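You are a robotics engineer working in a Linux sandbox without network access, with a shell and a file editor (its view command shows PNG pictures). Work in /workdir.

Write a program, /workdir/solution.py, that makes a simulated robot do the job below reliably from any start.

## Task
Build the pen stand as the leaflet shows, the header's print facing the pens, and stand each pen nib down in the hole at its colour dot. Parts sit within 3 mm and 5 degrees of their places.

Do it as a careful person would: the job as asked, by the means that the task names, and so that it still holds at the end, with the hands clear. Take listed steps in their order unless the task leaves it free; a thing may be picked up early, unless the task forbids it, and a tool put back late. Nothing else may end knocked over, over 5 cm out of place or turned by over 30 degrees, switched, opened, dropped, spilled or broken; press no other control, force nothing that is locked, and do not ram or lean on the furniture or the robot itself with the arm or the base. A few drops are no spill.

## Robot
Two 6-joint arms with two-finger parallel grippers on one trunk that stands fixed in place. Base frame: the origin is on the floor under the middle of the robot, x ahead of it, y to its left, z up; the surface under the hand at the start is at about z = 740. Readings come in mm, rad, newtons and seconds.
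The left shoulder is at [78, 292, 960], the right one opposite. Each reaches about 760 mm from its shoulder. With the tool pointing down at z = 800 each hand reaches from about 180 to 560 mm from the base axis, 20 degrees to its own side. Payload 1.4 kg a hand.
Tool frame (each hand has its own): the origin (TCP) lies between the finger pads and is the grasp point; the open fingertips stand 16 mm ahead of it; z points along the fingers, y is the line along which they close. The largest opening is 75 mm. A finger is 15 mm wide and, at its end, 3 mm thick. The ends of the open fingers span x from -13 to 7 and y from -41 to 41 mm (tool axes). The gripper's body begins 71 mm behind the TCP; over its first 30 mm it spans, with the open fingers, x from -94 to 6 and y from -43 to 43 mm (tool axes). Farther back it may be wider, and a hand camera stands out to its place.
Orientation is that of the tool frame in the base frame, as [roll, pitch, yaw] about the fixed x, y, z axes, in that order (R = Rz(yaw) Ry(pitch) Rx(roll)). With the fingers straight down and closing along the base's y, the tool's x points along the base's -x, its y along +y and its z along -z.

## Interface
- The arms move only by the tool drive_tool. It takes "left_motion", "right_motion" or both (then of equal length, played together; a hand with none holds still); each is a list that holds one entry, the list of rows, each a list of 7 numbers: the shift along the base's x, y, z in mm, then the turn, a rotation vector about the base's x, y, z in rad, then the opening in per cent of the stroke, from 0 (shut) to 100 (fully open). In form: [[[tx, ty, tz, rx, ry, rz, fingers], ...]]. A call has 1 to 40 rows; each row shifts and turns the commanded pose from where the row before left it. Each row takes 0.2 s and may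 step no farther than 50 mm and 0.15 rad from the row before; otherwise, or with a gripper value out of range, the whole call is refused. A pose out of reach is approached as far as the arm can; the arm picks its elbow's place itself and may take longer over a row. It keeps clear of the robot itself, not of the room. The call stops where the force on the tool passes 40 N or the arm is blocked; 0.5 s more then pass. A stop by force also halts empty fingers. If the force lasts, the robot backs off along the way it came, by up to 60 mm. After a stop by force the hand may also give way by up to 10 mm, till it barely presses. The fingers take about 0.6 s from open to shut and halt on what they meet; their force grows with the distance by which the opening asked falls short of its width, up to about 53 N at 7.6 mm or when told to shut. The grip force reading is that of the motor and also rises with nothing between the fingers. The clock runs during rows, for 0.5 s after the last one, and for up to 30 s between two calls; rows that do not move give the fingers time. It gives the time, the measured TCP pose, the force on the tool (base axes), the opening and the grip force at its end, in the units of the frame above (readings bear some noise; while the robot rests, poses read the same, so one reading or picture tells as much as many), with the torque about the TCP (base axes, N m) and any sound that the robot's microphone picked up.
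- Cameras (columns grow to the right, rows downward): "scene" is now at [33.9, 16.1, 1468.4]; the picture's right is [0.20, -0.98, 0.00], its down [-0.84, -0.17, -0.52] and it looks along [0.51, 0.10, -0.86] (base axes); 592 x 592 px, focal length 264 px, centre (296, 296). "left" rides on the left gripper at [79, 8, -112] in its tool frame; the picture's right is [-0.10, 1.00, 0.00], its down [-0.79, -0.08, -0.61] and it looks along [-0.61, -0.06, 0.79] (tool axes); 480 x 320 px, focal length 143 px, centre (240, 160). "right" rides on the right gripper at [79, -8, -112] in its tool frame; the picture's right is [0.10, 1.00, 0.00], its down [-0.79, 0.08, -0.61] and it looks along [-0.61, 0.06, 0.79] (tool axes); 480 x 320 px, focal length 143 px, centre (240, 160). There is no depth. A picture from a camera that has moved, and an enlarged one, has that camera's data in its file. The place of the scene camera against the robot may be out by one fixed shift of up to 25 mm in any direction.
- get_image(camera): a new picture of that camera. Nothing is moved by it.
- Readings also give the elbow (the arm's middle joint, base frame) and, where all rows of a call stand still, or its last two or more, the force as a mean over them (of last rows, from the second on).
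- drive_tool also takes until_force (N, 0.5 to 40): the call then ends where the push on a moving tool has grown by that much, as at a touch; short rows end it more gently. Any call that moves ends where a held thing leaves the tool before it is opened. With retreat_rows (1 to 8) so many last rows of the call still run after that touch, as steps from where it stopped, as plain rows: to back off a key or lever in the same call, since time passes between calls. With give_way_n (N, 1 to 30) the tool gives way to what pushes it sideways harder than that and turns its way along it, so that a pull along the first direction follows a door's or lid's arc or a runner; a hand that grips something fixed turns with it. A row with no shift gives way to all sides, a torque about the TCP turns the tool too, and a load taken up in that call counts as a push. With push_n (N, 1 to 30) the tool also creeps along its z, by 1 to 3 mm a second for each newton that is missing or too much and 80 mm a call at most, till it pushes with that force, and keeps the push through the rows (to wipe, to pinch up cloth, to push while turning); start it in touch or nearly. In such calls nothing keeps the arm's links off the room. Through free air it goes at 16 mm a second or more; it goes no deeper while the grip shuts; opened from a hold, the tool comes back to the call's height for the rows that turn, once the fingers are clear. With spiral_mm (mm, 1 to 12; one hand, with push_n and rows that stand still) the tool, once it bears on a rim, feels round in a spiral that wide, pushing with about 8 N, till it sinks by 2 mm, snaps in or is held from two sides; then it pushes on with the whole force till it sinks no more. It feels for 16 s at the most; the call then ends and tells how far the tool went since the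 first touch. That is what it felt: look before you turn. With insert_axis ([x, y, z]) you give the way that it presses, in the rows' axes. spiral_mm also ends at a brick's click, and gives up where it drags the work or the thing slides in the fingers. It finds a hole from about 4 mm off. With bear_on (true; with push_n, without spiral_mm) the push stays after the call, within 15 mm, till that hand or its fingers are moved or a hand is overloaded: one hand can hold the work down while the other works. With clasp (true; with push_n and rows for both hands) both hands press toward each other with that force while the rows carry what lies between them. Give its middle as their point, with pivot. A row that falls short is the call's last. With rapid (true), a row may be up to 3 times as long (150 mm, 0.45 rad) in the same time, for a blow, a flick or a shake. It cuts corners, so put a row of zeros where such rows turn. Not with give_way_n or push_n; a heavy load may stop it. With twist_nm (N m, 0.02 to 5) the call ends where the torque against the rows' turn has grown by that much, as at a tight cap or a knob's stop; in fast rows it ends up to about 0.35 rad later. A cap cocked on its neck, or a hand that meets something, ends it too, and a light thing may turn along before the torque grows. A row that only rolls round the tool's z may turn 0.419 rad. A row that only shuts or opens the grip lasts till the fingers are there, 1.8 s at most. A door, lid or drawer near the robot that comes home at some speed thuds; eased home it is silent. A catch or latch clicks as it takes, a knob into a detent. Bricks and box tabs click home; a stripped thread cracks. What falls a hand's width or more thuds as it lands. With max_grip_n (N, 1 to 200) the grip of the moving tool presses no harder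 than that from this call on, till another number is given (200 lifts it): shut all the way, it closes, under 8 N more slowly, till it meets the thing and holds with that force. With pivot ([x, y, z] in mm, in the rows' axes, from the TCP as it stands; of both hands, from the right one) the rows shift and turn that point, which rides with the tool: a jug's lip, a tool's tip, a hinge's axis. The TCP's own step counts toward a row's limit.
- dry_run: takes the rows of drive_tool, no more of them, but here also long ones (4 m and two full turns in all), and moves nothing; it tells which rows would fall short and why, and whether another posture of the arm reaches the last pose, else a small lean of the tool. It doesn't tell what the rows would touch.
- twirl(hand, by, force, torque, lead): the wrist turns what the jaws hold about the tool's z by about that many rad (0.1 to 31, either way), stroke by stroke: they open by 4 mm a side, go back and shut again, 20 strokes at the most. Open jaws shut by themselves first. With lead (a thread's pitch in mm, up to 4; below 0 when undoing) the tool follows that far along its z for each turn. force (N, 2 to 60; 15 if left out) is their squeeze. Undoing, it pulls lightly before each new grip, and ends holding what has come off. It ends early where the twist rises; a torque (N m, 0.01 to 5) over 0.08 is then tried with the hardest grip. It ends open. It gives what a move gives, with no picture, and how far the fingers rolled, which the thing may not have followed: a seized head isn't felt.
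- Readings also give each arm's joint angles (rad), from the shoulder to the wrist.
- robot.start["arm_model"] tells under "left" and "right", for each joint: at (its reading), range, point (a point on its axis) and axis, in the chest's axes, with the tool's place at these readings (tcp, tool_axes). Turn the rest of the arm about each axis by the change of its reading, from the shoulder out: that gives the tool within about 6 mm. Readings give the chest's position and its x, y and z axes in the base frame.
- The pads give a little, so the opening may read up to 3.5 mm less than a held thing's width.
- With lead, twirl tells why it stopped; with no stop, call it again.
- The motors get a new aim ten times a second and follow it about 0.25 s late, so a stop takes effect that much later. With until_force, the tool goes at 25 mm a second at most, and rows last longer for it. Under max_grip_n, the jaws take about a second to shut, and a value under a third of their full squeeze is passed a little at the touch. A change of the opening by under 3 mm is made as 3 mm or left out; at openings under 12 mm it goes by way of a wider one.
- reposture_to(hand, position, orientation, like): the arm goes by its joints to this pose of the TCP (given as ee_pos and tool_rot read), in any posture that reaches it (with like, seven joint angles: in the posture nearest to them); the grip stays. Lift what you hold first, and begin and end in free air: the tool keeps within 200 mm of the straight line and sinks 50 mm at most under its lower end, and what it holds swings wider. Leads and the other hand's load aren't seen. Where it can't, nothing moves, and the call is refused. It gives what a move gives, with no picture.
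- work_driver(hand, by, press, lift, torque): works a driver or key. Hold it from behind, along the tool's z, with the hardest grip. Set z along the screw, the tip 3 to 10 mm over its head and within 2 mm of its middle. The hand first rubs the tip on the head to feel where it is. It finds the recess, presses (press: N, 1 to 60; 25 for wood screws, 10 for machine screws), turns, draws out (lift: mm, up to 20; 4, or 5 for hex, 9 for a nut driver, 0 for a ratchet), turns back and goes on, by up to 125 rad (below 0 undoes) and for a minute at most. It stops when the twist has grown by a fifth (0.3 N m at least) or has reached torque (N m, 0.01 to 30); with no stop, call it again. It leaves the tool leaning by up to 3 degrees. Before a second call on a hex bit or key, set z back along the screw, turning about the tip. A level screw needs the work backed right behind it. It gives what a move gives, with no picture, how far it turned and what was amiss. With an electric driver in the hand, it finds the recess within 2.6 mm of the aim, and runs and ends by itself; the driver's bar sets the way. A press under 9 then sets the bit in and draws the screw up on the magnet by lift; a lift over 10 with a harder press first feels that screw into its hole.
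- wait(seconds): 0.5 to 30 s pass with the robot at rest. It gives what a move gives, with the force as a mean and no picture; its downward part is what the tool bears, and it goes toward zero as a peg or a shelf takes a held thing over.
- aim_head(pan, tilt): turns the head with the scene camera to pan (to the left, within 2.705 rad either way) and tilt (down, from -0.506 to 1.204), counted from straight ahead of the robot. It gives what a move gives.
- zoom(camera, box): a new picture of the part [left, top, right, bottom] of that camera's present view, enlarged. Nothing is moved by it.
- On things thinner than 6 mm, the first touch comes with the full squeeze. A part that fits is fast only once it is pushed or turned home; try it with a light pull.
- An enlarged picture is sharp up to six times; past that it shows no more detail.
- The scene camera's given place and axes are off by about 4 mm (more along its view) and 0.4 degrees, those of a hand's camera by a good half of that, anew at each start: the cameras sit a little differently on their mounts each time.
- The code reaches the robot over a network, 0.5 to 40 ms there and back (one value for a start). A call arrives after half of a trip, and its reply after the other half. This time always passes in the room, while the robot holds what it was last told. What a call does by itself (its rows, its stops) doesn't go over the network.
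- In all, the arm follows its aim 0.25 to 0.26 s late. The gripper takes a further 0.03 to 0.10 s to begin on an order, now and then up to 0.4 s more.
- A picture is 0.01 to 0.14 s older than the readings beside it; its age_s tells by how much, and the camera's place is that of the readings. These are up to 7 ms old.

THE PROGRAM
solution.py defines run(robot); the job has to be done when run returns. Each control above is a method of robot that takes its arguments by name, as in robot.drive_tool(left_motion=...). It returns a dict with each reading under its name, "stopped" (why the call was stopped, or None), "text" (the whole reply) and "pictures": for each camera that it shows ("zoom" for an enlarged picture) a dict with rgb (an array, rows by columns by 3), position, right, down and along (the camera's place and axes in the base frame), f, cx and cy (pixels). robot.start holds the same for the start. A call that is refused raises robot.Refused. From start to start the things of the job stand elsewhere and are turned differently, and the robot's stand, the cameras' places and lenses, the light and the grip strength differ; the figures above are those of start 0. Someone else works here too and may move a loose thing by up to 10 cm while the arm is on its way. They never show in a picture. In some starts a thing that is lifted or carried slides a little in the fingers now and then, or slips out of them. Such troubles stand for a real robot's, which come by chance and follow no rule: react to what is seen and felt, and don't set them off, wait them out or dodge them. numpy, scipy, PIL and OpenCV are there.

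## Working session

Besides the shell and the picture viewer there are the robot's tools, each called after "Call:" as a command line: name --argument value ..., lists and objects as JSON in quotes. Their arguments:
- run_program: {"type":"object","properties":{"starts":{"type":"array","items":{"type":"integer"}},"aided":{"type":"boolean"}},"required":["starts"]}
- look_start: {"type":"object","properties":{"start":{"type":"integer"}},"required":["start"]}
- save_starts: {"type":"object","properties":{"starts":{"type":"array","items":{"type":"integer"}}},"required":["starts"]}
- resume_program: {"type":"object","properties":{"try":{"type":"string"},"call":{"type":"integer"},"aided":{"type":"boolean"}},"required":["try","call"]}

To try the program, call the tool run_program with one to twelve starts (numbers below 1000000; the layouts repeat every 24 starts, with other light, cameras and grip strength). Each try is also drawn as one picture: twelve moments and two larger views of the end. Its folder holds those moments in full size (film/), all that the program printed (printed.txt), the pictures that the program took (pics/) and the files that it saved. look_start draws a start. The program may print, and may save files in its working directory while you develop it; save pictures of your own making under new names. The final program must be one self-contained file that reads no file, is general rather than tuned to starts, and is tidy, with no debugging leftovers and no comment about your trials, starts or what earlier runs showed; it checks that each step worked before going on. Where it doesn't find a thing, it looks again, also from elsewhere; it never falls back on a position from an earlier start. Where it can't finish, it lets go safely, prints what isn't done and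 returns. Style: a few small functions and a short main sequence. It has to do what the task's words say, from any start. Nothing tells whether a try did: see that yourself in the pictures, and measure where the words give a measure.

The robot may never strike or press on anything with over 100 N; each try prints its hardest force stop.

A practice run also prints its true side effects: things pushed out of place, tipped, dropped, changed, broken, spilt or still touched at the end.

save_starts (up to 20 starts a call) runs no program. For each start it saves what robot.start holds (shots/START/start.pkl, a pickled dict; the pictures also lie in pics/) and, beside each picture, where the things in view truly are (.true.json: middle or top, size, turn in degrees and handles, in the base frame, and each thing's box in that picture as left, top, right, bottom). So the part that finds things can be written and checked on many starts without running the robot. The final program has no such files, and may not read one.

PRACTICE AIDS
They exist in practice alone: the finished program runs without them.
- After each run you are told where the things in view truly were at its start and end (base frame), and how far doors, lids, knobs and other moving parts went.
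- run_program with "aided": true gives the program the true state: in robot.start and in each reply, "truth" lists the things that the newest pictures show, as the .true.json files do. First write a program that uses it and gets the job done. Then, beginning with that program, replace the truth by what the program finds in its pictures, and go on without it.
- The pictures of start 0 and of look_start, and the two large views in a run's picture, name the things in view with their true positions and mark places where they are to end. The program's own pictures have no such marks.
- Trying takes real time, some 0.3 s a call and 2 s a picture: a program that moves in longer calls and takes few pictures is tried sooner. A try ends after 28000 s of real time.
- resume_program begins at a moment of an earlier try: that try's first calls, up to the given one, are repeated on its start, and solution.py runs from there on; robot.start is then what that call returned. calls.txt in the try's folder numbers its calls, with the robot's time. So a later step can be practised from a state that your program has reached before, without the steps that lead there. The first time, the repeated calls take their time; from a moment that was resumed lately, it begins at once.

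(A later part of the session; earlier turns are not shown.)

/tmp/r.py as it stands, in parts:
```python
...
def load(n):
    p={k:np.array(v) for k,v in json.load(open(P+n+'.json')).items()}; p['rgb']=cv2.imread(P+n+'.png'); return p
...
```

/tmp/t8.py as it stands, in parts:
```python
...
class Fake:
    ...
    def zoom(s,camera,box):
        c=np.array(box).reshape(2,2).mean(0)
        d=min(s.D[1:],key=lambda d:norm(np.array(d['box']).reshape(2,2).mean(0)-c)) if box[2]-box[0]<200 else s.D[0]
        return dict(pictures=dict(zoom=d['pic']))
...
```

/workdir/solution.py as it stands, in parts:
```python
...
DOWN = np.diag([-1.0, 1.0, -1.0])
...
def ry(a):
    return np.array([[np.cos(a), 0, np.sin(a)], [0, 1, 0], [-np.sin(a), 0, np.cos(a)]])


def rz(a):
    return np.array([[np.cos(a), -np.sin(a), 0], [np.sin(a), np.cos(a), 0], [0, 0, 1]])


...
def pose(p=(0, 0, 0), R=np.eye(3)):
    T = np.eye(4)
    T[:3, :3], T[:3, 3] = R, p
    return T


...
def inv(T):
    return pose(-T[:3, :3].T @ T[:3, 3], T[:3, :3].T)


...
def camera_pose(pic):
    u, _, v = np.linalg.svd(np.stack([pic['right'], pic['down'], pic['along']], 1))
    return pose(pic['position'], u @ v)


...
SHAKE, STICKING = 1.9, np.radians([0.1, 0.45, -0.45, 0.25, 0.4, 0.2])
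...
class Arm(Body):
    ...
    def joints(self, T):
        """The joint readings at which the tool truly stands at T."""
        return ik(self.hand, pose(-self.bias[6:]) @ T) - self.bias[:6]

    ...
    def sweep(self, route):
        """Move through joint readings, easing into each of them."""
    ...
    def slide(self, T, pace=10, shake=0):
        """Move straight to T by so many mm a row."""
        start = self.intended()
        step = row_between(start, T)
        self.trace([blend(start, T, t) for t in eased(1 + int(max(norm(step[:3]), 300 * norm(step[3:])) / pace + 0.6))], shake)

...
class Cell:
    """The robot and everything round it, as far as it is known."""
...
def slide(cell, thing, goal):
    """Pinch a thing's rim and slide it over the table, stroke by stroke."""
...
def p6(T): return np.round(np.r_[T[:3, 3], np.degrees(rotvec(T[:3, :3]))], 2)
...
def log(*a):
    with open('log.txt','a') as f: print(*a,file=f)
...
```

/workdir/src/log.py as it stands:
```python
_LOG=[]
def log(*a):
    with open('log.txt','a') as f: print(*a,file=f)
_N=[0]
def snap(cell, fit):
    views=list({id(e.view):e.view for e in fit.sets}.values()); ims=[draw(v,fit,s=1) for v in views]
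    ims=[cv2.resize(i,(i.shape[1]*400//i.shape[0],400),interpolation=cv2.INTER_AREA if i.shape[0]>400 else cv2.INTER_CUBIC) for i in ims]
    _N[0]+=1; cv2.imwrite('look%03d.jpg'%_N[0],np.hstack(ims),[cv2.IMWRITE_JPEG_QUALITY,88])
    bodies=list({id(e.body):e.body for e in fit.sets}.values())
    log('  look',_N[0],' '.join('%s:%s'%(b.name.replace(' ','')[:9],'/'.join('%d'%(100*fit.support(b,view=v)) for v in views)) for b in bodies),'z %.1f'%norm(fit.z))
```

```bash
cd /workdir; cat src/kin.py; cat runs/015_start1/printed.txt | tail -40; python3 - <<'E'
import json
for t in json.load(open('shots/0/pics/000_scene.true.json'))['things']: print(t)
E
```

```text
import collections
import contextlib
import functools
import itertools
import numpy as np
import cv2
from scipy.linalg import block_diag
from scipy.optimize import linear_sum_assignment
from scipy.spatial import ConvexHull
from scipy.spatial.transform import Rotation as Rot

# ---------------------------------------------------------------- frames

X, Y, Z = np.eye(3)
DOWN = np.diag([-1.0, 1.0, -1.0])
TABLE = 740.0


def rx(a):
    return np.array([[1, 0, 0], [0, np.cos(a), -np.sin(a)], [0, np.sin(a), np.cos(a)]])


def ry(a):
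    return np.array([[np.cos(a), 0, np.sin(a)], [0, 1, 0], [-np.sin(a), 0, np.cos(a)]])


def rz(a):
    return np.array([[np.cos(a), -np.sin(a), 0], [np.sin(a), np.cos(a), 0], [0, 0, 1]])


def expm(v):
    return cv2.Rodrigues(np.array(v, float))[0]


def rotvec(R):
    return Rot.from_matrix(R).as_rotvec()


def pose(p=(0, 0, 0), R=np.eye(3)):
    T = np.eye(4)
    T[:3, :3], T[:3, 3] = R, p
    return T


def flat(x, y, yaw, z=TABLE):
    return pose((x, y, z), rz(yaw))


def yaw_of(T):
    return np.arctan2(T[1, 0], T[0, 0])


def inv(T):
    return pose(-T[:3, :3].T @ T[:3, 3], T[:3, :3].T)


def apply(T, P):
    return np.asarray(P, float) @ T[:3, :3].T + T[:3, 3]


def twist(T):
    return np.r_[T[:3, 3], rotvec(T[:3, :3])]


def blend(A, B, t):
    return pose(A[:3, 3] + t * (B[:3, 3] - A[:3, 3]), expm(t * rotvec(B[:3, :3] @ A[:3, :3].T)) @ A[:3, :3])


def norm(v):
    return np.linalg.norm(v, axis=-1)


def unit(v):
    return np.asarray(v, float) / np.maximum(norm(v), 1e-9)[..., None]


def wrap(a):
    return (a + np.pi) % (2 * np.pi) - np.pi


# ---------------------------------------------------------------- arm kinematics

SIGN = {'left': -1, 'right': 1}
LOW = np.array([-2.583, -1.536, 0.45, -1.536, 0.035, -2.059])
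HIGH = np.array([3.019, 2.059, 3.054, 1.536, 3.107, 2.059])


def link_frames(hand, q):
    """The frames of the six links; the last one is the tool's."""
    s = SIGN[hand]
    T1 = pose((60, -300 * s, 960), rz(s * q[0]))
    T2 = T1 @ pose((20, 0, 0), ry(q[1]))
    T3 = T2 @ pose((0, 0, 264), ry(q[2]))
    T4 = T3 @ pose((-60, 0, 245), ry(q[3]))
    T5 = T4 @ pose((0, 0, 74), rx(s * (q[4] - np.pi / 2)))
    return np.stack([T1, T2, T3, T4, T5, T5 @ pose(R=rz(s * q[5])) @ pose((44, 0, 166.3))])


def fk(hand, q):
    return link_frames(hand, q)[-1]


def ik(hand, T):
    """Joint angles for one tool pose or an array of them; far outside the ranges where there are none."""
    s, fore = SIGN[hand], np.hypot(60, 245)
    x, z = T[..., :3, 0], T[..., :3, 2]
    w = T[..., :3, 3] - 44 * x - 166.3 * z - (60, -300 * s, 960)
    yaw = np.arctan2(w[..., 1], w[..., 0])
    c, n = np.cos(yaw), np.sin(yaw)
    xr, xt, zr, zt = (v[..., 0] * a + v[..., 1] * b for v in (x, z) for a, b in ((c, n), (-n, c)))
    pitch, side = np.arctan2(zr, z[..., 2]) % (2 * np.pi), np.arcsin(np.clip(-zt, -1, 1))
    sp, cp = np.sin(pitch), np.cos(pitch)
    roll = np.arctan2(xt * np.cos(side) + (xr * sp + x[..., 2] * cp) * np.sin(side), xr * cp - x[..., 2] * sp)
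    r, h = np.hypot(w[..., 0], w[..., 1]) - 20 - 74 * sp, w[..., 2] - 74 * cp
    bend = (r * r + h * h - 264 ** 2 - fore ** 2) / (2 * 264 * fore)
    e = np.arccos(np.clip(bend, -1, 1))
    q2 = np.arctan2(r, h) - np.arctan2(fore * np.sin(e), 264 + fore * np.cos(e))
    q3 = e + np.arctan2(60, 245) - np.maximum(bend - 1, 0)
    return np.stack([s * yaw, q2, q3, pitch - q2 - q3, np.pi / 2 + s * side, s * roll], -1)


def slack(q):
    """How far the joints are from the ends of their ranges."""
    return np.minimum(q - LOW, HIGH - q).min(-1)


Traceback (most recent call last):
  File "solution.py", line 1413, in run
    insert(cell, part)
    ~~~~~~^^^^^^^^^^^^
  File "solution.py", line 1360, in insert
    seat(cell, arm, part)
    ~~~~^^^^^^^^^^^^^^^^^
  File "solution.py", line 1349, in seat
    raise Trouble(f'the {part.name} does not go in')
<run_path>.Trouble: the step block does not go in
{'name': 'pen stand base', 'centre': [452.0, 101.0, 751.0], 'size': [196.0, 140.0, 22.0], 'yaw': -83.0, 'tilt': 0, 'foot_top_z': [740.0, 762.0], 'box': [263, 273, 329, 318]}
{'name': 'side panel', 'centre': [326.0, 426.0, 809.0], 'size': [5.0, 106.0, 117.0], 'yaw': -6.0, 'tilt': 0, 'foot_top_z': [751.0, 868.0], 'box': [151, 287, 198, 314]}
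{'name': 'side panel', 'centre': [380.0, 418.0, 809.0], 'size': [5.0, 106.0, 117.0], 'yaw': 174.0, 'tilt': 0, 'foot_top_z': [751.0, 868.0], 'box': [169, 276, 207, 299]}
{'name': 'header board', 'centre': [446.0, 420.0, 871.0], 'size': [150.0, 3.0, 240.0], 'yaw': -96.0, 'tilt': 3, 'foot_top_z': [751.0, 991.0], 'box': [155, 223, 208, 281]}
{'name': 'step block', 'centre': [299.0, 158.0, 763.0], 'size': [132.0, 42.0, 46.0], 'yaw': -114.0, 'tilt': 0, 'foot_top_z': [740.0, 786.0], 'box': [243, 313, 290, 356]}
{'name': 'three-hole plate', 'centre': [345.0, -119.0, 757.0], 'size': [184.0, 46.0, 6.0], 'yaw': -96.0, 'tilt': 0, 'foot_top_z': [754.0, 760.0], 'box': [332, 322, 400, 355]}
{'name': 'two-hole plate', 'centre': [265.0, -111.0, 757.0], 'size': [184.0, 46.0, 6.0], 'yaw': -96.0, 'tilt': 0, 'foot_top_z': [754.0, 760.0], 'box': [325, 347, 397, 384]}
{'name': 'stick pen', 'centre': [522.0, -119.0, 820.0], 'size': [11.0, 11.0, 148.0], 'yaw': -113.0, 'tilt': 1, 'foot_top_z': [746.0, 894.0], 'box': [369, 258, 384, 284]}
{'name': 'stick pen', 'centre': [506.0, -158.0, 820.0], 'size': [11.0, 11.0, 148.0], 'yaw': -113.0, 'tilt': 1, 'foot_top_z': [746.0, 894.0], 'box': [381, 265, 398, 291]}
{'name': 'stick pen', 'centre': [490.0, -196.0, 820.0], 'size': [11.0, 11.0, 148.0], 'yaw': -113.0, 'tilt': 1, 'foot_top_z': [746.0, 894.0], 'box': [394, 272, 413, 297]}
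{'name': 'stick pen', 'centre': [473.0, -235.0, 820.0], 'size': [11.0, 11.0, 148.0], 'yaw': -113.0, 'tilt': 1, 'foot_top_z': [746.0, 894.0], 'box': [407, 279, 429, 304]}
{'name': 'stick pen', 'centre': [457.0, -274.0, 820.0], 'size': [11.0, 11.0, 148.0], 'yaw': -113.0, 'tilt': 1, 'foot_top_z': [746.0, 894.0], 'box': [421, 287, 445, 311]}
{'name': 'slotted block', 'centre': [386.0, 427.0, 753.0], 'size': [170.0, 170.0, 26.0], 'yaw': -96.0, 'tilt': 0, 'foot_top_z': [740.0, 766.0], 'box': [151, 271, 228, 327]}
{'name': 'plate rest', 'centre': [305.0, -115.0, 747.0], 'size': [132.0, 150.0, 14.0], 'yaw': -96.0, 'tilt': 0, 'foot_top_z': [740.0, 754.0], 'box': [333, 322, 390, 386]}
{'name': 'pen block', 'centre': [490.0, -195.0, 760.0], 'size': [220.0, 50.0, 40.0], 'yaw': -113.0, 'tilt': 0, 'foot_top_z': [740.0, 780.0], 'box': [357, 273, 435, 326]}
```

```bash
cd /workdir; ls runs/015_start16 | head -80; ls runs/015_start16/film; grep -n "step block" runs/015_start16/printed.txt | head; cat lk.py; awk '/PICK step block/{n++} n==2' runs/015_start17/log.txt | grep -v settle | cut -c1-170 | head -50
```

```text
calls.txt
film
film.png
log.txt
look001.jpg
look002.jpg
look003.jpg
look004.jpg
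look005.jpg
look006.jpg
look007.jpg
look008.jpg
look009.jpg
look010.jpg
look011.jpg
look012.jpg
look013.jpg
look014.jpg
look015.jpg
look016.jpg
look017.jpg
look018.jpg
look019.jpg
look020.jpg
look021.jpg
look022.jpg
look023.jpg
look024.jpg
look025.jpg
look026.jpg
look027.jpg
look028.jpg
look029.jpg
look030.jpg
look031.jpg
look032.jpg
look033.jpg
look034.jpg
look035.jpg
look036.jpg
look037.jpg
look038.jpg
look039.jpg
look040.jpg
look041.jpg
look042.jpg
look043.jpg
look044.jpg
look045.jpg
look046.jpg
look047.jpg
look048.jpg
look049.jpg
look050.jpg
look051.jpg
look052.jpg
look053.jpg
pics
printed.txt
solution.py
00_0s.png
01_25s.png
02_42s.png
03_71s.png
04_94s.png
05_114s.png
06_149s.png
07_177s.png
08_224s.png
09_279s.png
10_329s.png
11_397s.png
14:<run_path>.Trouble: the step block does not go in
import sys,cv2,numpy as np
# lk.py run n1 n2 ... : stack look pictures
d='/workdir/runs/'+sys.argv[1]
ims=[cv2.imread(f'{d}/look{int(n):03d}.jpg') for n in sys.argv[2:]]
W=max(i.shape[1] for i in ims)
if W<=700:
    ims=[np.pad(i,((0,0),(0,W-i.shape[1]),(0,0))) for i in ims]+[np.zeros((400,W,3),np.uint8)]*(len(ims)%2)
    out=np.vstack([np.hstack(ims[k:k+2]) for k in range(0,len(ims),2)])
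else: out=np.vstack([np.pad(i,((0,0),(0,W-i.shape[1]),(0,0))) for i in ims])
cv2.imwrite('/tmp/a.jpg',out,[cv2.IMWRITE_JPEG_QUALITY,92])
PICK step block right 0.38 [   0.      0.     32.   -177.27    0.     31.26] (92, 92)
   route right 2 22 59 16
  look 34 stepblock:84/90 z 2.1
  look 35 stepblock:83/90 z 1.3
   at grasp [-0.68  0.85 -0.12 -0.36  0.13 -0.1 ]
   width step block 41.7
  look 36 stepblock:90/90 z 0.8
   in hand [ 0.5   0.09 -0.18  0.03 -0.33 -0.05] 41.7
   route left 2 30 23 60
   route right 3 22 23 14
   watch 6 [np.float64(0.239), np.float64(0.261), np.float64(0.27)] False
   route left 3 22 60 49
  look 37 base:92/94/87 rightside:84/90/68 leftsidep:0/80/38 stepblock:82/91/88 z 2.1
   part off 122.0 [ 0.53 -2.96 -0.31 -0.71 -0.12 -0.47] in hand [ 0.27 -0.01  0.01 -0.02 -0.41 -0.02]
  look 38 base:89/93/51 rightside:87/88/68 leftsidep:0/77/42 stepblock:75/82/81 z 1.6
   part off 12 [-1.83 -0.29  3.57 -0.26 -0.12  0.19] in hand [ 0.2  -0.    0.18 -0.07 -0.41 -0.03]
  look 39 base:89/92/44 rightside:87/88/69 leftsidep:0/76/30 stepblock:80/83/75 z 1.6
   part off 12 [-2.01  0.6  -0.5  -0.07 -0.18  0.24] in hand [ 0.29 -0.05  0.28 -0.09 -0.44 -0.  ]
  look 40 base:89/93/39 rightside:87/85/73 leftsidep:0/78/33 stepblock:80/82/63 z 1.1
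   part off 12 [-1.21 -1.16 -1.48 -0.16  0.04  0.1 ] in hand [ 0.34 -0.11  0.23 -0.02 -0.5  -0.01]
  look 41 base:89/94/47 rightside:88/87/71 leftsidep:0/77/28 stepblock:80/83/72 z 1.0
   part off 12 [-1.51 -0.4   0.11 -0.1   0.01  0.1 ] in hand [ 0.34 -0.11  0.29 -0.07 -0.54  0.  ]
    lower [-2.24 -0.75 -2.81  0.22 -0.72  0.11] 3.4
    lower [-3.36 -0.89 -2.74  0.09 -0.6   0.06] 3.7
  look 42 base:89/92/44 rightside:87/85/72 leftsidep:0/74/46 stepblock:58/81/73 z 2.3
   part off 12 [-1.37 -2.51  1.52 -0.96 -0.22 -0.18] in hand [ 0.32  0.23  0.36 -0.63 -0.37  0.33]
  look 43 base:89/92/60 rightside:88/87/71 leftsidep:0/80/40 stepblock:55/78/80 z 1.8
   part off 12 [-1.14 -0.06  3.14  0.   -0.06  0.13] in hand [ 0.23  0.36  0.2  -0.57 -0.39  0.23]
  look 44 base:90/92/66 rightside:87/87/71 leftsidep:0/81/28 stepblock:58/78/68 z 1.7
   part off 12 [-0.05 -0.1  -0.52 -0.25 -0.13  0.07] in hand [ 0.32  0.3   0.23 -0.62 -0.36  0.25]
    lower [-1.01 -1.4  -3.78  0.51 -0.07 -0.24] 3.9
    lower [-1.46 -2.56 -3.93  0.43 -0.06 -0.13] 4.2
  look 45 base:90/93/82 rightside:86/88/74 leftsidep:0/79/33 stepblock:53/85/77 z 1.8
   part off 12 [-1.9  -0.77  4.11 -0.23  0.28  0.28] in hand [ 0.36  0.56 -0.02 -0.72 -0.46  0.07]
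  look 46 base:90/93/83 rightside:89/86/70 leftsidep:0/82/35 stepblock:56/80/77 z 1.4
   part off 12 [-1.55  0.49  3.44  0.    0.    0.18] in hand [ 0.34  0.43  0.   -0.68 -0.31  0.19]
  look 47 base:90/93/79 rightside:88/86/73 leftsidep:0/80/30 stepblock:57/78/75 z 1.0
   part off 12 [-1.26  0.58  0.44 -0.09  0.05  0.27] in hand [ 0.4   0.27  0.09 -0.66 -0.29  0.19]
  look 48 base:81/93/74 rightside:89/88/76 leftsidep:0/80/30 stepblock:50/79/73 z 1.2
   part off 12 [-0.69  1.34 -0.36  0.05 -0.01  0.26] in hand [ 0.46  0.31  0.05 -0.68 -0.27  0.15]
  look 49 base:65/92/80 rightside:88/87/73 leftsidep:0/81/30 stepblock:56/76/68 z 1.1
   part off 12 [-1.41  0.58  0.57 -0.29  0.06 -0.05] in hand [ 0.43  0.25  0.09 -0.72 -0.22  0.19]
    lower [ 0.84  0.83 -0.26 -0.06  0.1   0.17] -0.1
    lower [ 0.84  0.83 -0.26 -0.06  0.1   0.17] -0.1
    lower [ 0.58 -0.38 -4.61  0.12  0.21  0.17] 4.1
    lower [ 0.06 -0.16 -3.91 -0.01  0.33  0.27] 3.7
  look 50 base:54/92/81 rightside:90/87/73 leftsidep:0/81/35 stepblock:51/78/81 z 1.3
   part off 12 [-1.31  0.7   2.6  -0.03 -0.12  0.05] in hand [ 0.28  0.38 -0.06 -0.7  -0.16  0.16]
  look 51 base:41/92/82 rightside:89/87/73 leftsidep:0/83/33 stepblock:56/77/79 z 1.7
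   part off 12 [-0.55 -0.24  3.13 -0.34 -0.28 -0.15] in hand [ 0.24  0.34 -0.1  -0.68 -0.03  0.27]
```

View /workdir/runs/015_start16/film.png

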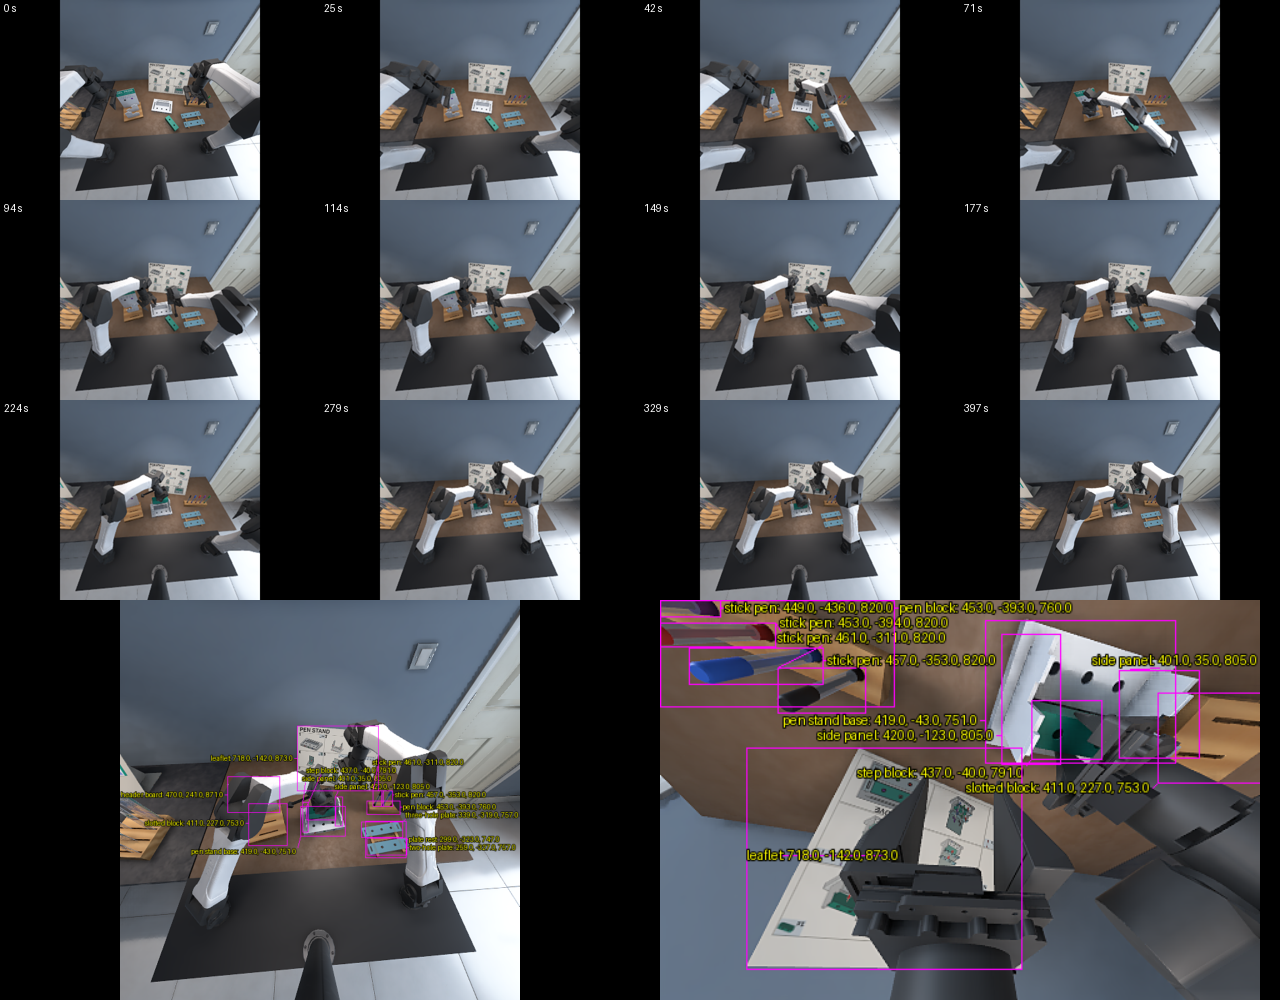

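```bash
cd /workdir; tail -30 runs/015_start1/calls.txt | cut -c1-260; ls runs/015_start1/pics | tail; cat runs/015_start1/pics/$(ls runs/015_start1/pics | grep json | tail -1); python3 lk.py 015_start1 33 35
```

```text
221 319.3 s drive_tool
222 321.2 s drive_tool
223 321.2 s zoom
224 321.3 s zoom
225 321.3 s zoom
226 323.8 s drive_tool
227 325.7 s drive_tool
228 327.7 s drive_tool
229 327.7 s zoom
230 327.7 s zoom
231 327.7 s zoom
232 330.1 s drive_tool
233 332.0 s drive_tool
234 333.9 s drive_tool
235 333.9 s zoom
236 333.9 s zoom
237 333.9 s zoom
238 336.2 s drive_tool
239 338.2 s drive_tool
240 340.1 s drive_tool
241 340.1 s zoom
242 340.1 s zoom
243 340.1 s zoom
244 343.0 s drive_tool
245 347.7 s drive_tool
246 352.4 s drive_tool
247 355.0 s drive_tool
248 355.0 s zoom
249 355.0 s zoom
250 355.0 s zoom
277_zoom.json
277_zoom.png
278_zoom.json
278_zoom.png
284_zoom.json
284_zoom.png
285_zoom.json
285_zoom.png
286_zoom.json
286_zoom.png
{"position": [339.5, -262.6, 884.2], "right": [-0.636, 0.7512, 0.1767], "down": [0.2188, -0.044, 0.9748], "along": [0.74, 0.6586, -0.1363], "f": 279.6, "cx": 68.6, "cy": 313.5, "age_s": 0.126}
```

View /tmp/a.jpg

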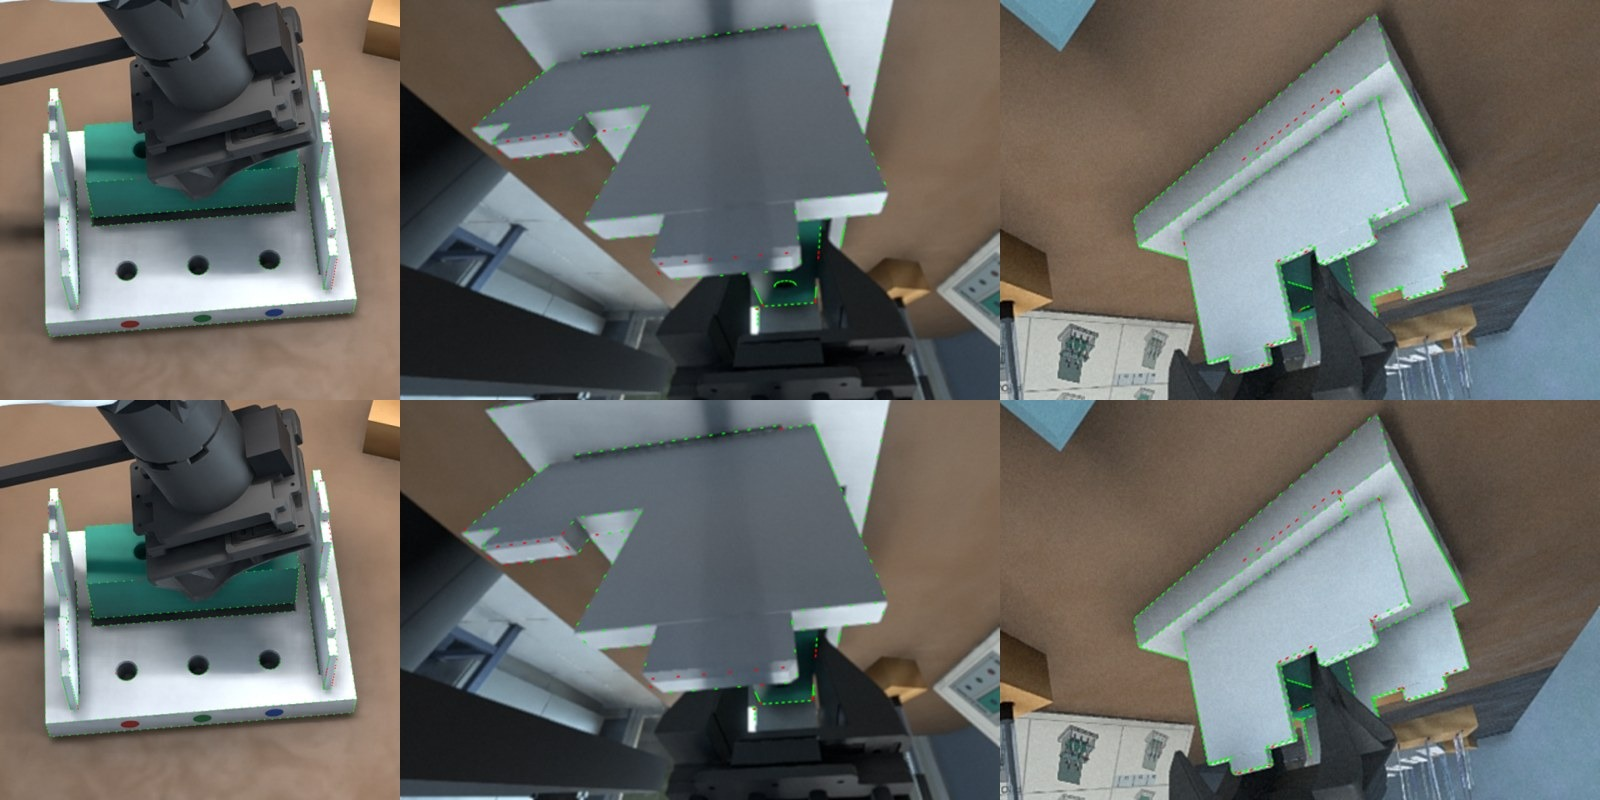

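```bash
cd /workdir; cat build.py; cat > /tmp/e1.py <<'E'
def run(robot):
    cell = Cell(robot)
    arm = cell.arms[0]
    def rd(r): return pose(r['left_ee_pos'], Rot.from_euler('xyz', r['left_tool_rot']).as_matrix())
    for T0 in (pose((400, 30, 900), rz(-1.5) @ ry(-0.35) @ DOWN), pose((380, 250, 950), DOWN)):
        arm.sweep([arm.joints(T0)])
        for k in range(7):
            T = pose((k % 2, k % 3, 0)) @ T0
            arm.slide(T, 5, SHAKE)
            R0 = arm.reading
            pic = robot.zoom(camera='left', box=[100, 100, 340, 260])['pictures']['zoom']
            P = camera_pose(pic) @ inv(arm.mount)
            r = robot.wait(seconds=0.5)
            pic = robot.zoom(camera='left', box=[100, 100, 340, 260])['pictures']['zoom']
            P2 = camera_pose(pic) @ inv(arm.mount)
            r2 = robot.wait(seconds=2)
            log('read', p6(inv(T) @ R0), 'pic', p6(inv(R0) @ P), 'wait', p6(inv(R0) @ rd(r)), 'pic', p6(inv(R0) @ P2), 'wait', p6(inv(R0) @ rd(r2)))
    log(r['text'])
E
python3 build.py /tmp/e1.py; tail -5 solution.py
```

```text
import sys,re
# python3 build.py [final] [extra files]
args=sys.argv[1:]; final='final' in args; extra=[a for a in args if a!='final']
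import os
parts=[f for f in ['kin','shapes','vis','arm','cell','plan','job'] if os.path.exists(f'/workdir/src/{f}.py')]
s=''.join(open(f'/workdir/src/{f}.py').read() for f in parts)
if final: s='\n'.join(l for l in s.split('\n') if '#DBG' not in l)
else: s+='\n'+open('/workdir/src/dbg.py').read()+'\n'+open('/workdir/src/log.py').read()+''.join('\n'+open(f).read() for f in extra)
compile(s,'solution.py','exec'); open('/workdir/solution.py','w').write(s); print(s.count('\n'),'lines')
1478 lines
            pic = robot.zoom(camera='left', box=[100, 100, 340, 260])['pictures']['zoom']
            P2 = camera_pose(pic) @ inv(arm.mount)
            r2 = robot.wait(seconds=2)
            log('read', p6(inv(T) @ R0), 'pic', p6(inv(R0) @ P), 'wait', p6(inv(R0) @ rd(r)), 'pic', p6(inv(R0) @ P2), 'wait', p6(inv(R0) @ rd(r2)))
    log(r['text'])
```

Call:
run_program --starts '[1]' --aided true

```text
start 1: the program ran to its end; ended at 85 s after 72 calls; force stops 0; side effects: stand header is still touched; picture: runs/016_start1/film.png
truly, at the start (base frame, mm): pen stand base middle [458.0, 37.0, 751.0], turned -44.0 degrees; side panel middle [362.0, 300.0, 809.0], turned -9.0 degrees; side panel middle [416.0, 290.0, 809.0], turned 171.0 degrees; header board middle [482.0, 289.0, 871.0], turned -99.0 degrees; step block middle [287.0, -64.0, 763.0], turned 101.0 degrees; three-hole plate middle [385.0, -282.0, 757.0], turned -91.0 degrees; two-hole plate middle [305.0, -280.0, 757.0], turned -91.0 degrees; stick pen middle [562.0, -133.0, 820.0], turned -105.0 degrees; stick pen middle [551.0, -173.0, 820.0], turned -105.0 degrees; stick pen middle [541.0, -214.0, 820.0], turned -105.0 degrees; stick pen middle [530.0, -255.0, 820.0], turned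 -105.0 degrees; stick pen middle [519.0, -295.0, 820.0], turned -105.0 degrees; plate rest middle [345.0, -281.0, 747.0], turned -91.0 degrees; pen block middle [541.0, -212.0, 760.0], turned -105.0 degrees; slotted block middle [422.0, 298.0, 753.0], turned -99.0 degrees
truly, at the end (base frame, mm): pen stand base middle [458.0, 37.0, 751.0], turned -44.0 degrees; side panel middle [362.0, 300.0, 809.0], turned -9.0 degrees; side panel middle [416.0, 290.0, 809.0], turned 171.0 degrees; header board middle [472.0, 339.0, 891.0], turned -101.0 degrees; step block middle [287.0, -64.0, 763.0], turned 101.0 degrees; three-hole plate middle [385.0, -282.0, 757.0], turned -91.0 degrees; two-hole plate middle [305.0, -280.0, 757.0], turned -91.0 degrees; stick pen middle [562.0, -133.0, 820.0], turned -105.0 degrees; stick pen middle [551.0, -173.0, 820.0], turned -105.0 degrees; stick pen middle [541.0, -214.0, 820.0], turned -105.0 degrees; stick pen middle [530.0, -255.0, 820.0], turned -105.0 degrees; stick pen middle [519.0, -295.0, 820.0], turned -105.0 degrees; slotted block middle [422.0, 298.0, 753.0], turned -99.0 degrees; plate rest middle [345.0, -281.0, 747.0], turned -91.0 degrees; pen block middle [541.0, -212.0, 760.0], turned -105.0 degrees; leaflet middle [731.0, 25.0, 873.0], turned -83.0 degrees
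```

```bash
cd /workdir; cat runs/016_start1/log.txt | cut -c1-260
```

```text
read [1.31 0.64 1.97 0.12 0.29 0.09] pic [-1.2   1.08 -0.07  0.05 -0.19 -0.08] wait [-0.28 -0.43  0.31  0.02  0.06  0.05] pic [-1.48  0.66  0.35  0.09 -0.13 -0.02] wait [-0.28 -0.43  0.31  0.02  0.06  0.05]
read [ 0.26  0.73 -0.31  0.04 -0.06 -0.13] pic [-1.21  1.15 -0.11  0.02 -0.12 -0.12] wait [-0.12 -1.13  0.9   0.04  0.23  0.11] pic [-1.02  0.07  0.76  0.15  0.03  0.02] wait [-0.12 -1.13  0.9   0.04  0.23  0.11]
read [-0.33 -1.15  1.19  0.14  0.17  0.14] pic [-1.15  1.22 -0.08  0.04 -0.17 -0.1 ] wait [ 0.3   0.22 -0.   -0.02 -0.   -0.05] pic [-0.95  1.31 -0.07  0.07 -0.18 -0.12] wait [ 0.34  0.12  0.09 -0.02 -0.   -0.05]
read [ 0.77 -0.86  0.46  0.16  0.06 -0.13] pic [-1.19  1.57 -0.14  0.07 -0.19 -0.07] wait [-1.07  0.14 -0.57 -0.08 -0.11  0.11] pic [-2.03  1.55 -0.34  0.02 -0.28  0.05] wait [-1.07  0.14 -0.57 -0.08 -0.11  0.11]
read [ 0.3   1.22  0.21  0.08  0.17 -0.02] pic [-1.3   1.19 -0.02  0.04 -0.22 -0.06] wait [-0.64 -0.85  0.13  0.02  0.    0.05] pic [-1.67  0.48  0.1   0.08 -0.17  0.01] wait [-0.64 -0.85  0.13  0.02  0.    0.05]
read [-0.05 -0.42  0.66  0.05  0.17  0.03] pic [-0.95  1.45  0.01  0.05 -0.2  -0.03] wait [0.12 0.11 0.06 0.   0.   0.  ] pic [-0.82  1.44  0.08  0.06 -0.19 -0.03] wait [0.12 0.11 0.06 0.   0.   0.  ]
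read [-0.41 -0.15  0.89  0.26  0.06  0.14] pic [-0.93  1.05 -0.06  0.02 -0.21 -0.09] wait [-0.03 -0.   -0.09  0.    0.    0.  ] pic [-0.97  1.06 -0.16  0.01 -0.21 -0.09] wait [-0.04  0.1  -0.09  0.    0.    0.  ]
read [-0.3  -0.8   0.5  -0.21 -0.    0.09] pic [ 0.1   0.15 -0.19  0.   -0.01  0.01] wait [ 0.1  -0.    0.1  -0.    0.11  0.12] pic [ 0.29  0.17 -0.13 -0.03  0.03  0.04] wait [ 0.2  -0.    0.1  -0.    0.11  0.12]
read [ 0.3  -1.2   1.2  -0.09 -0.    0.21] pic [-0.29  0.03 -0.24  0.04  0.03 -0.02] wait [0. 0. 0. 0. 0. 0.] pic [-0.3   0.03 -0.25  0.04  0.03 -0.02] wait [0. 0. 0. 0. 0. 0.]
read [ 0.5  -0.7   1.   -0.09  0.11  0.09] pic [-0.02 -0.46 -0.25 -0.   -0.09  0.01] wait [-0.4   0.    0.2  -0.   -0.11 -0.  ] pic [-0.39 -0.18 -0.06 -0.06 -0.17 -0.05] wait [-0.4   0.    0.2  -0.   -0.11 -0.  ]
read [-0.1  -0.9   1.    0.09  0.11 -0.09] pic [ 0.12  0.01 -0.13  0.03 -0.05 -0.03] wait [ 0.3  -0.7  -0.2  -0.    0.    0.06] pic [ 0.17 -0.48 -0.27  0.03 -0.08  0.03] wait [ 0.3  -0.7  -0.3  -0.    0.    0.06]
read [ 0.1  -1.1   0.8  -0.09 -0.11  0.21] pic [ 0.    0.26  0.13 -0.04  0.05 -0.07] wait [ 0.    0.1   0.   -0.11  0.11  0.  ] pic [ 0.02  0.21  0.14 -0.06  0.05 -0.07] wait [ 0.    0.1   0.   -0.11  0.11  0.  ]
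read [ 0.4  -1.    0.9  -0.09 -0.    0.09] pic [-0.03 -0.03 -0.39 -0.01 -0.08 -0.01] wait [-0.2 -0.   0.2  0.   0.   0. ] pic [-0.24 -0.01 -0.2  -0.02 -0.08 -0.  ] wait [-0.2 -0.   0.2  0.   0.   0. ]
read [ 0.2  -2.1   1.8   0.03  0.    0.09] pic [ 0.14 -0.03 -0.47  0.02 -0.05 -0.01] wait [-0.1   0.3  -0.1   0.06 -0.   -0.13] pic [ 0.    0.3  -0.49  0.09 -0.06 -0.07] wait [-0.1   0.3  -0.1   0.06 -0.   -0.13]
time: 83.0
left_ee_pos: [379.9, 248.2, 948.3]
left_tool_rot: [-3.14, 0.0, -3.141]
left_wrist_force: [0.7, -0.6, 0.4]
left_mean force: [0.47, -0.09, 0.2]
left_ft_torque: [0.0, 0.02, -0.01]
left_gripper_width: 75.0
left_finger_force: 0.0
left_joint angles: [0.141, 0.372, 0.0, 1.508, 1.262, 1.569, 0.14]
left_elbow: [175.1, 284.0, 1205.8]
right_ee_pos: [286.6, -174.2, 1012.4]
right_tool_rot: [-3.136, 0.005, -3.14]
right_wrist_force: [-0.4, -0.1, 0.5]
right_mean force: [-0.27, -0.27, 0.18]
right_ft_torque: [0.0, -0.01, 0.0]
right_gripper_width: 75.0
right_finger_force: 0.0
right_joint angles: [0.44, 0.103, 0.0, 1.587, 1.449, 1.578, 0.436]
right_elbow: [102.9, -279.9, 1222.9]
chest position: [-0.1, 0.1, 959.9]
chest axes: [[1.0, 0.0, 0.0], [0.0, 1.0, 0.0], [0.0, 0.0, 1.0]]
head pan, tilt: [0.005, 1.04]
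```

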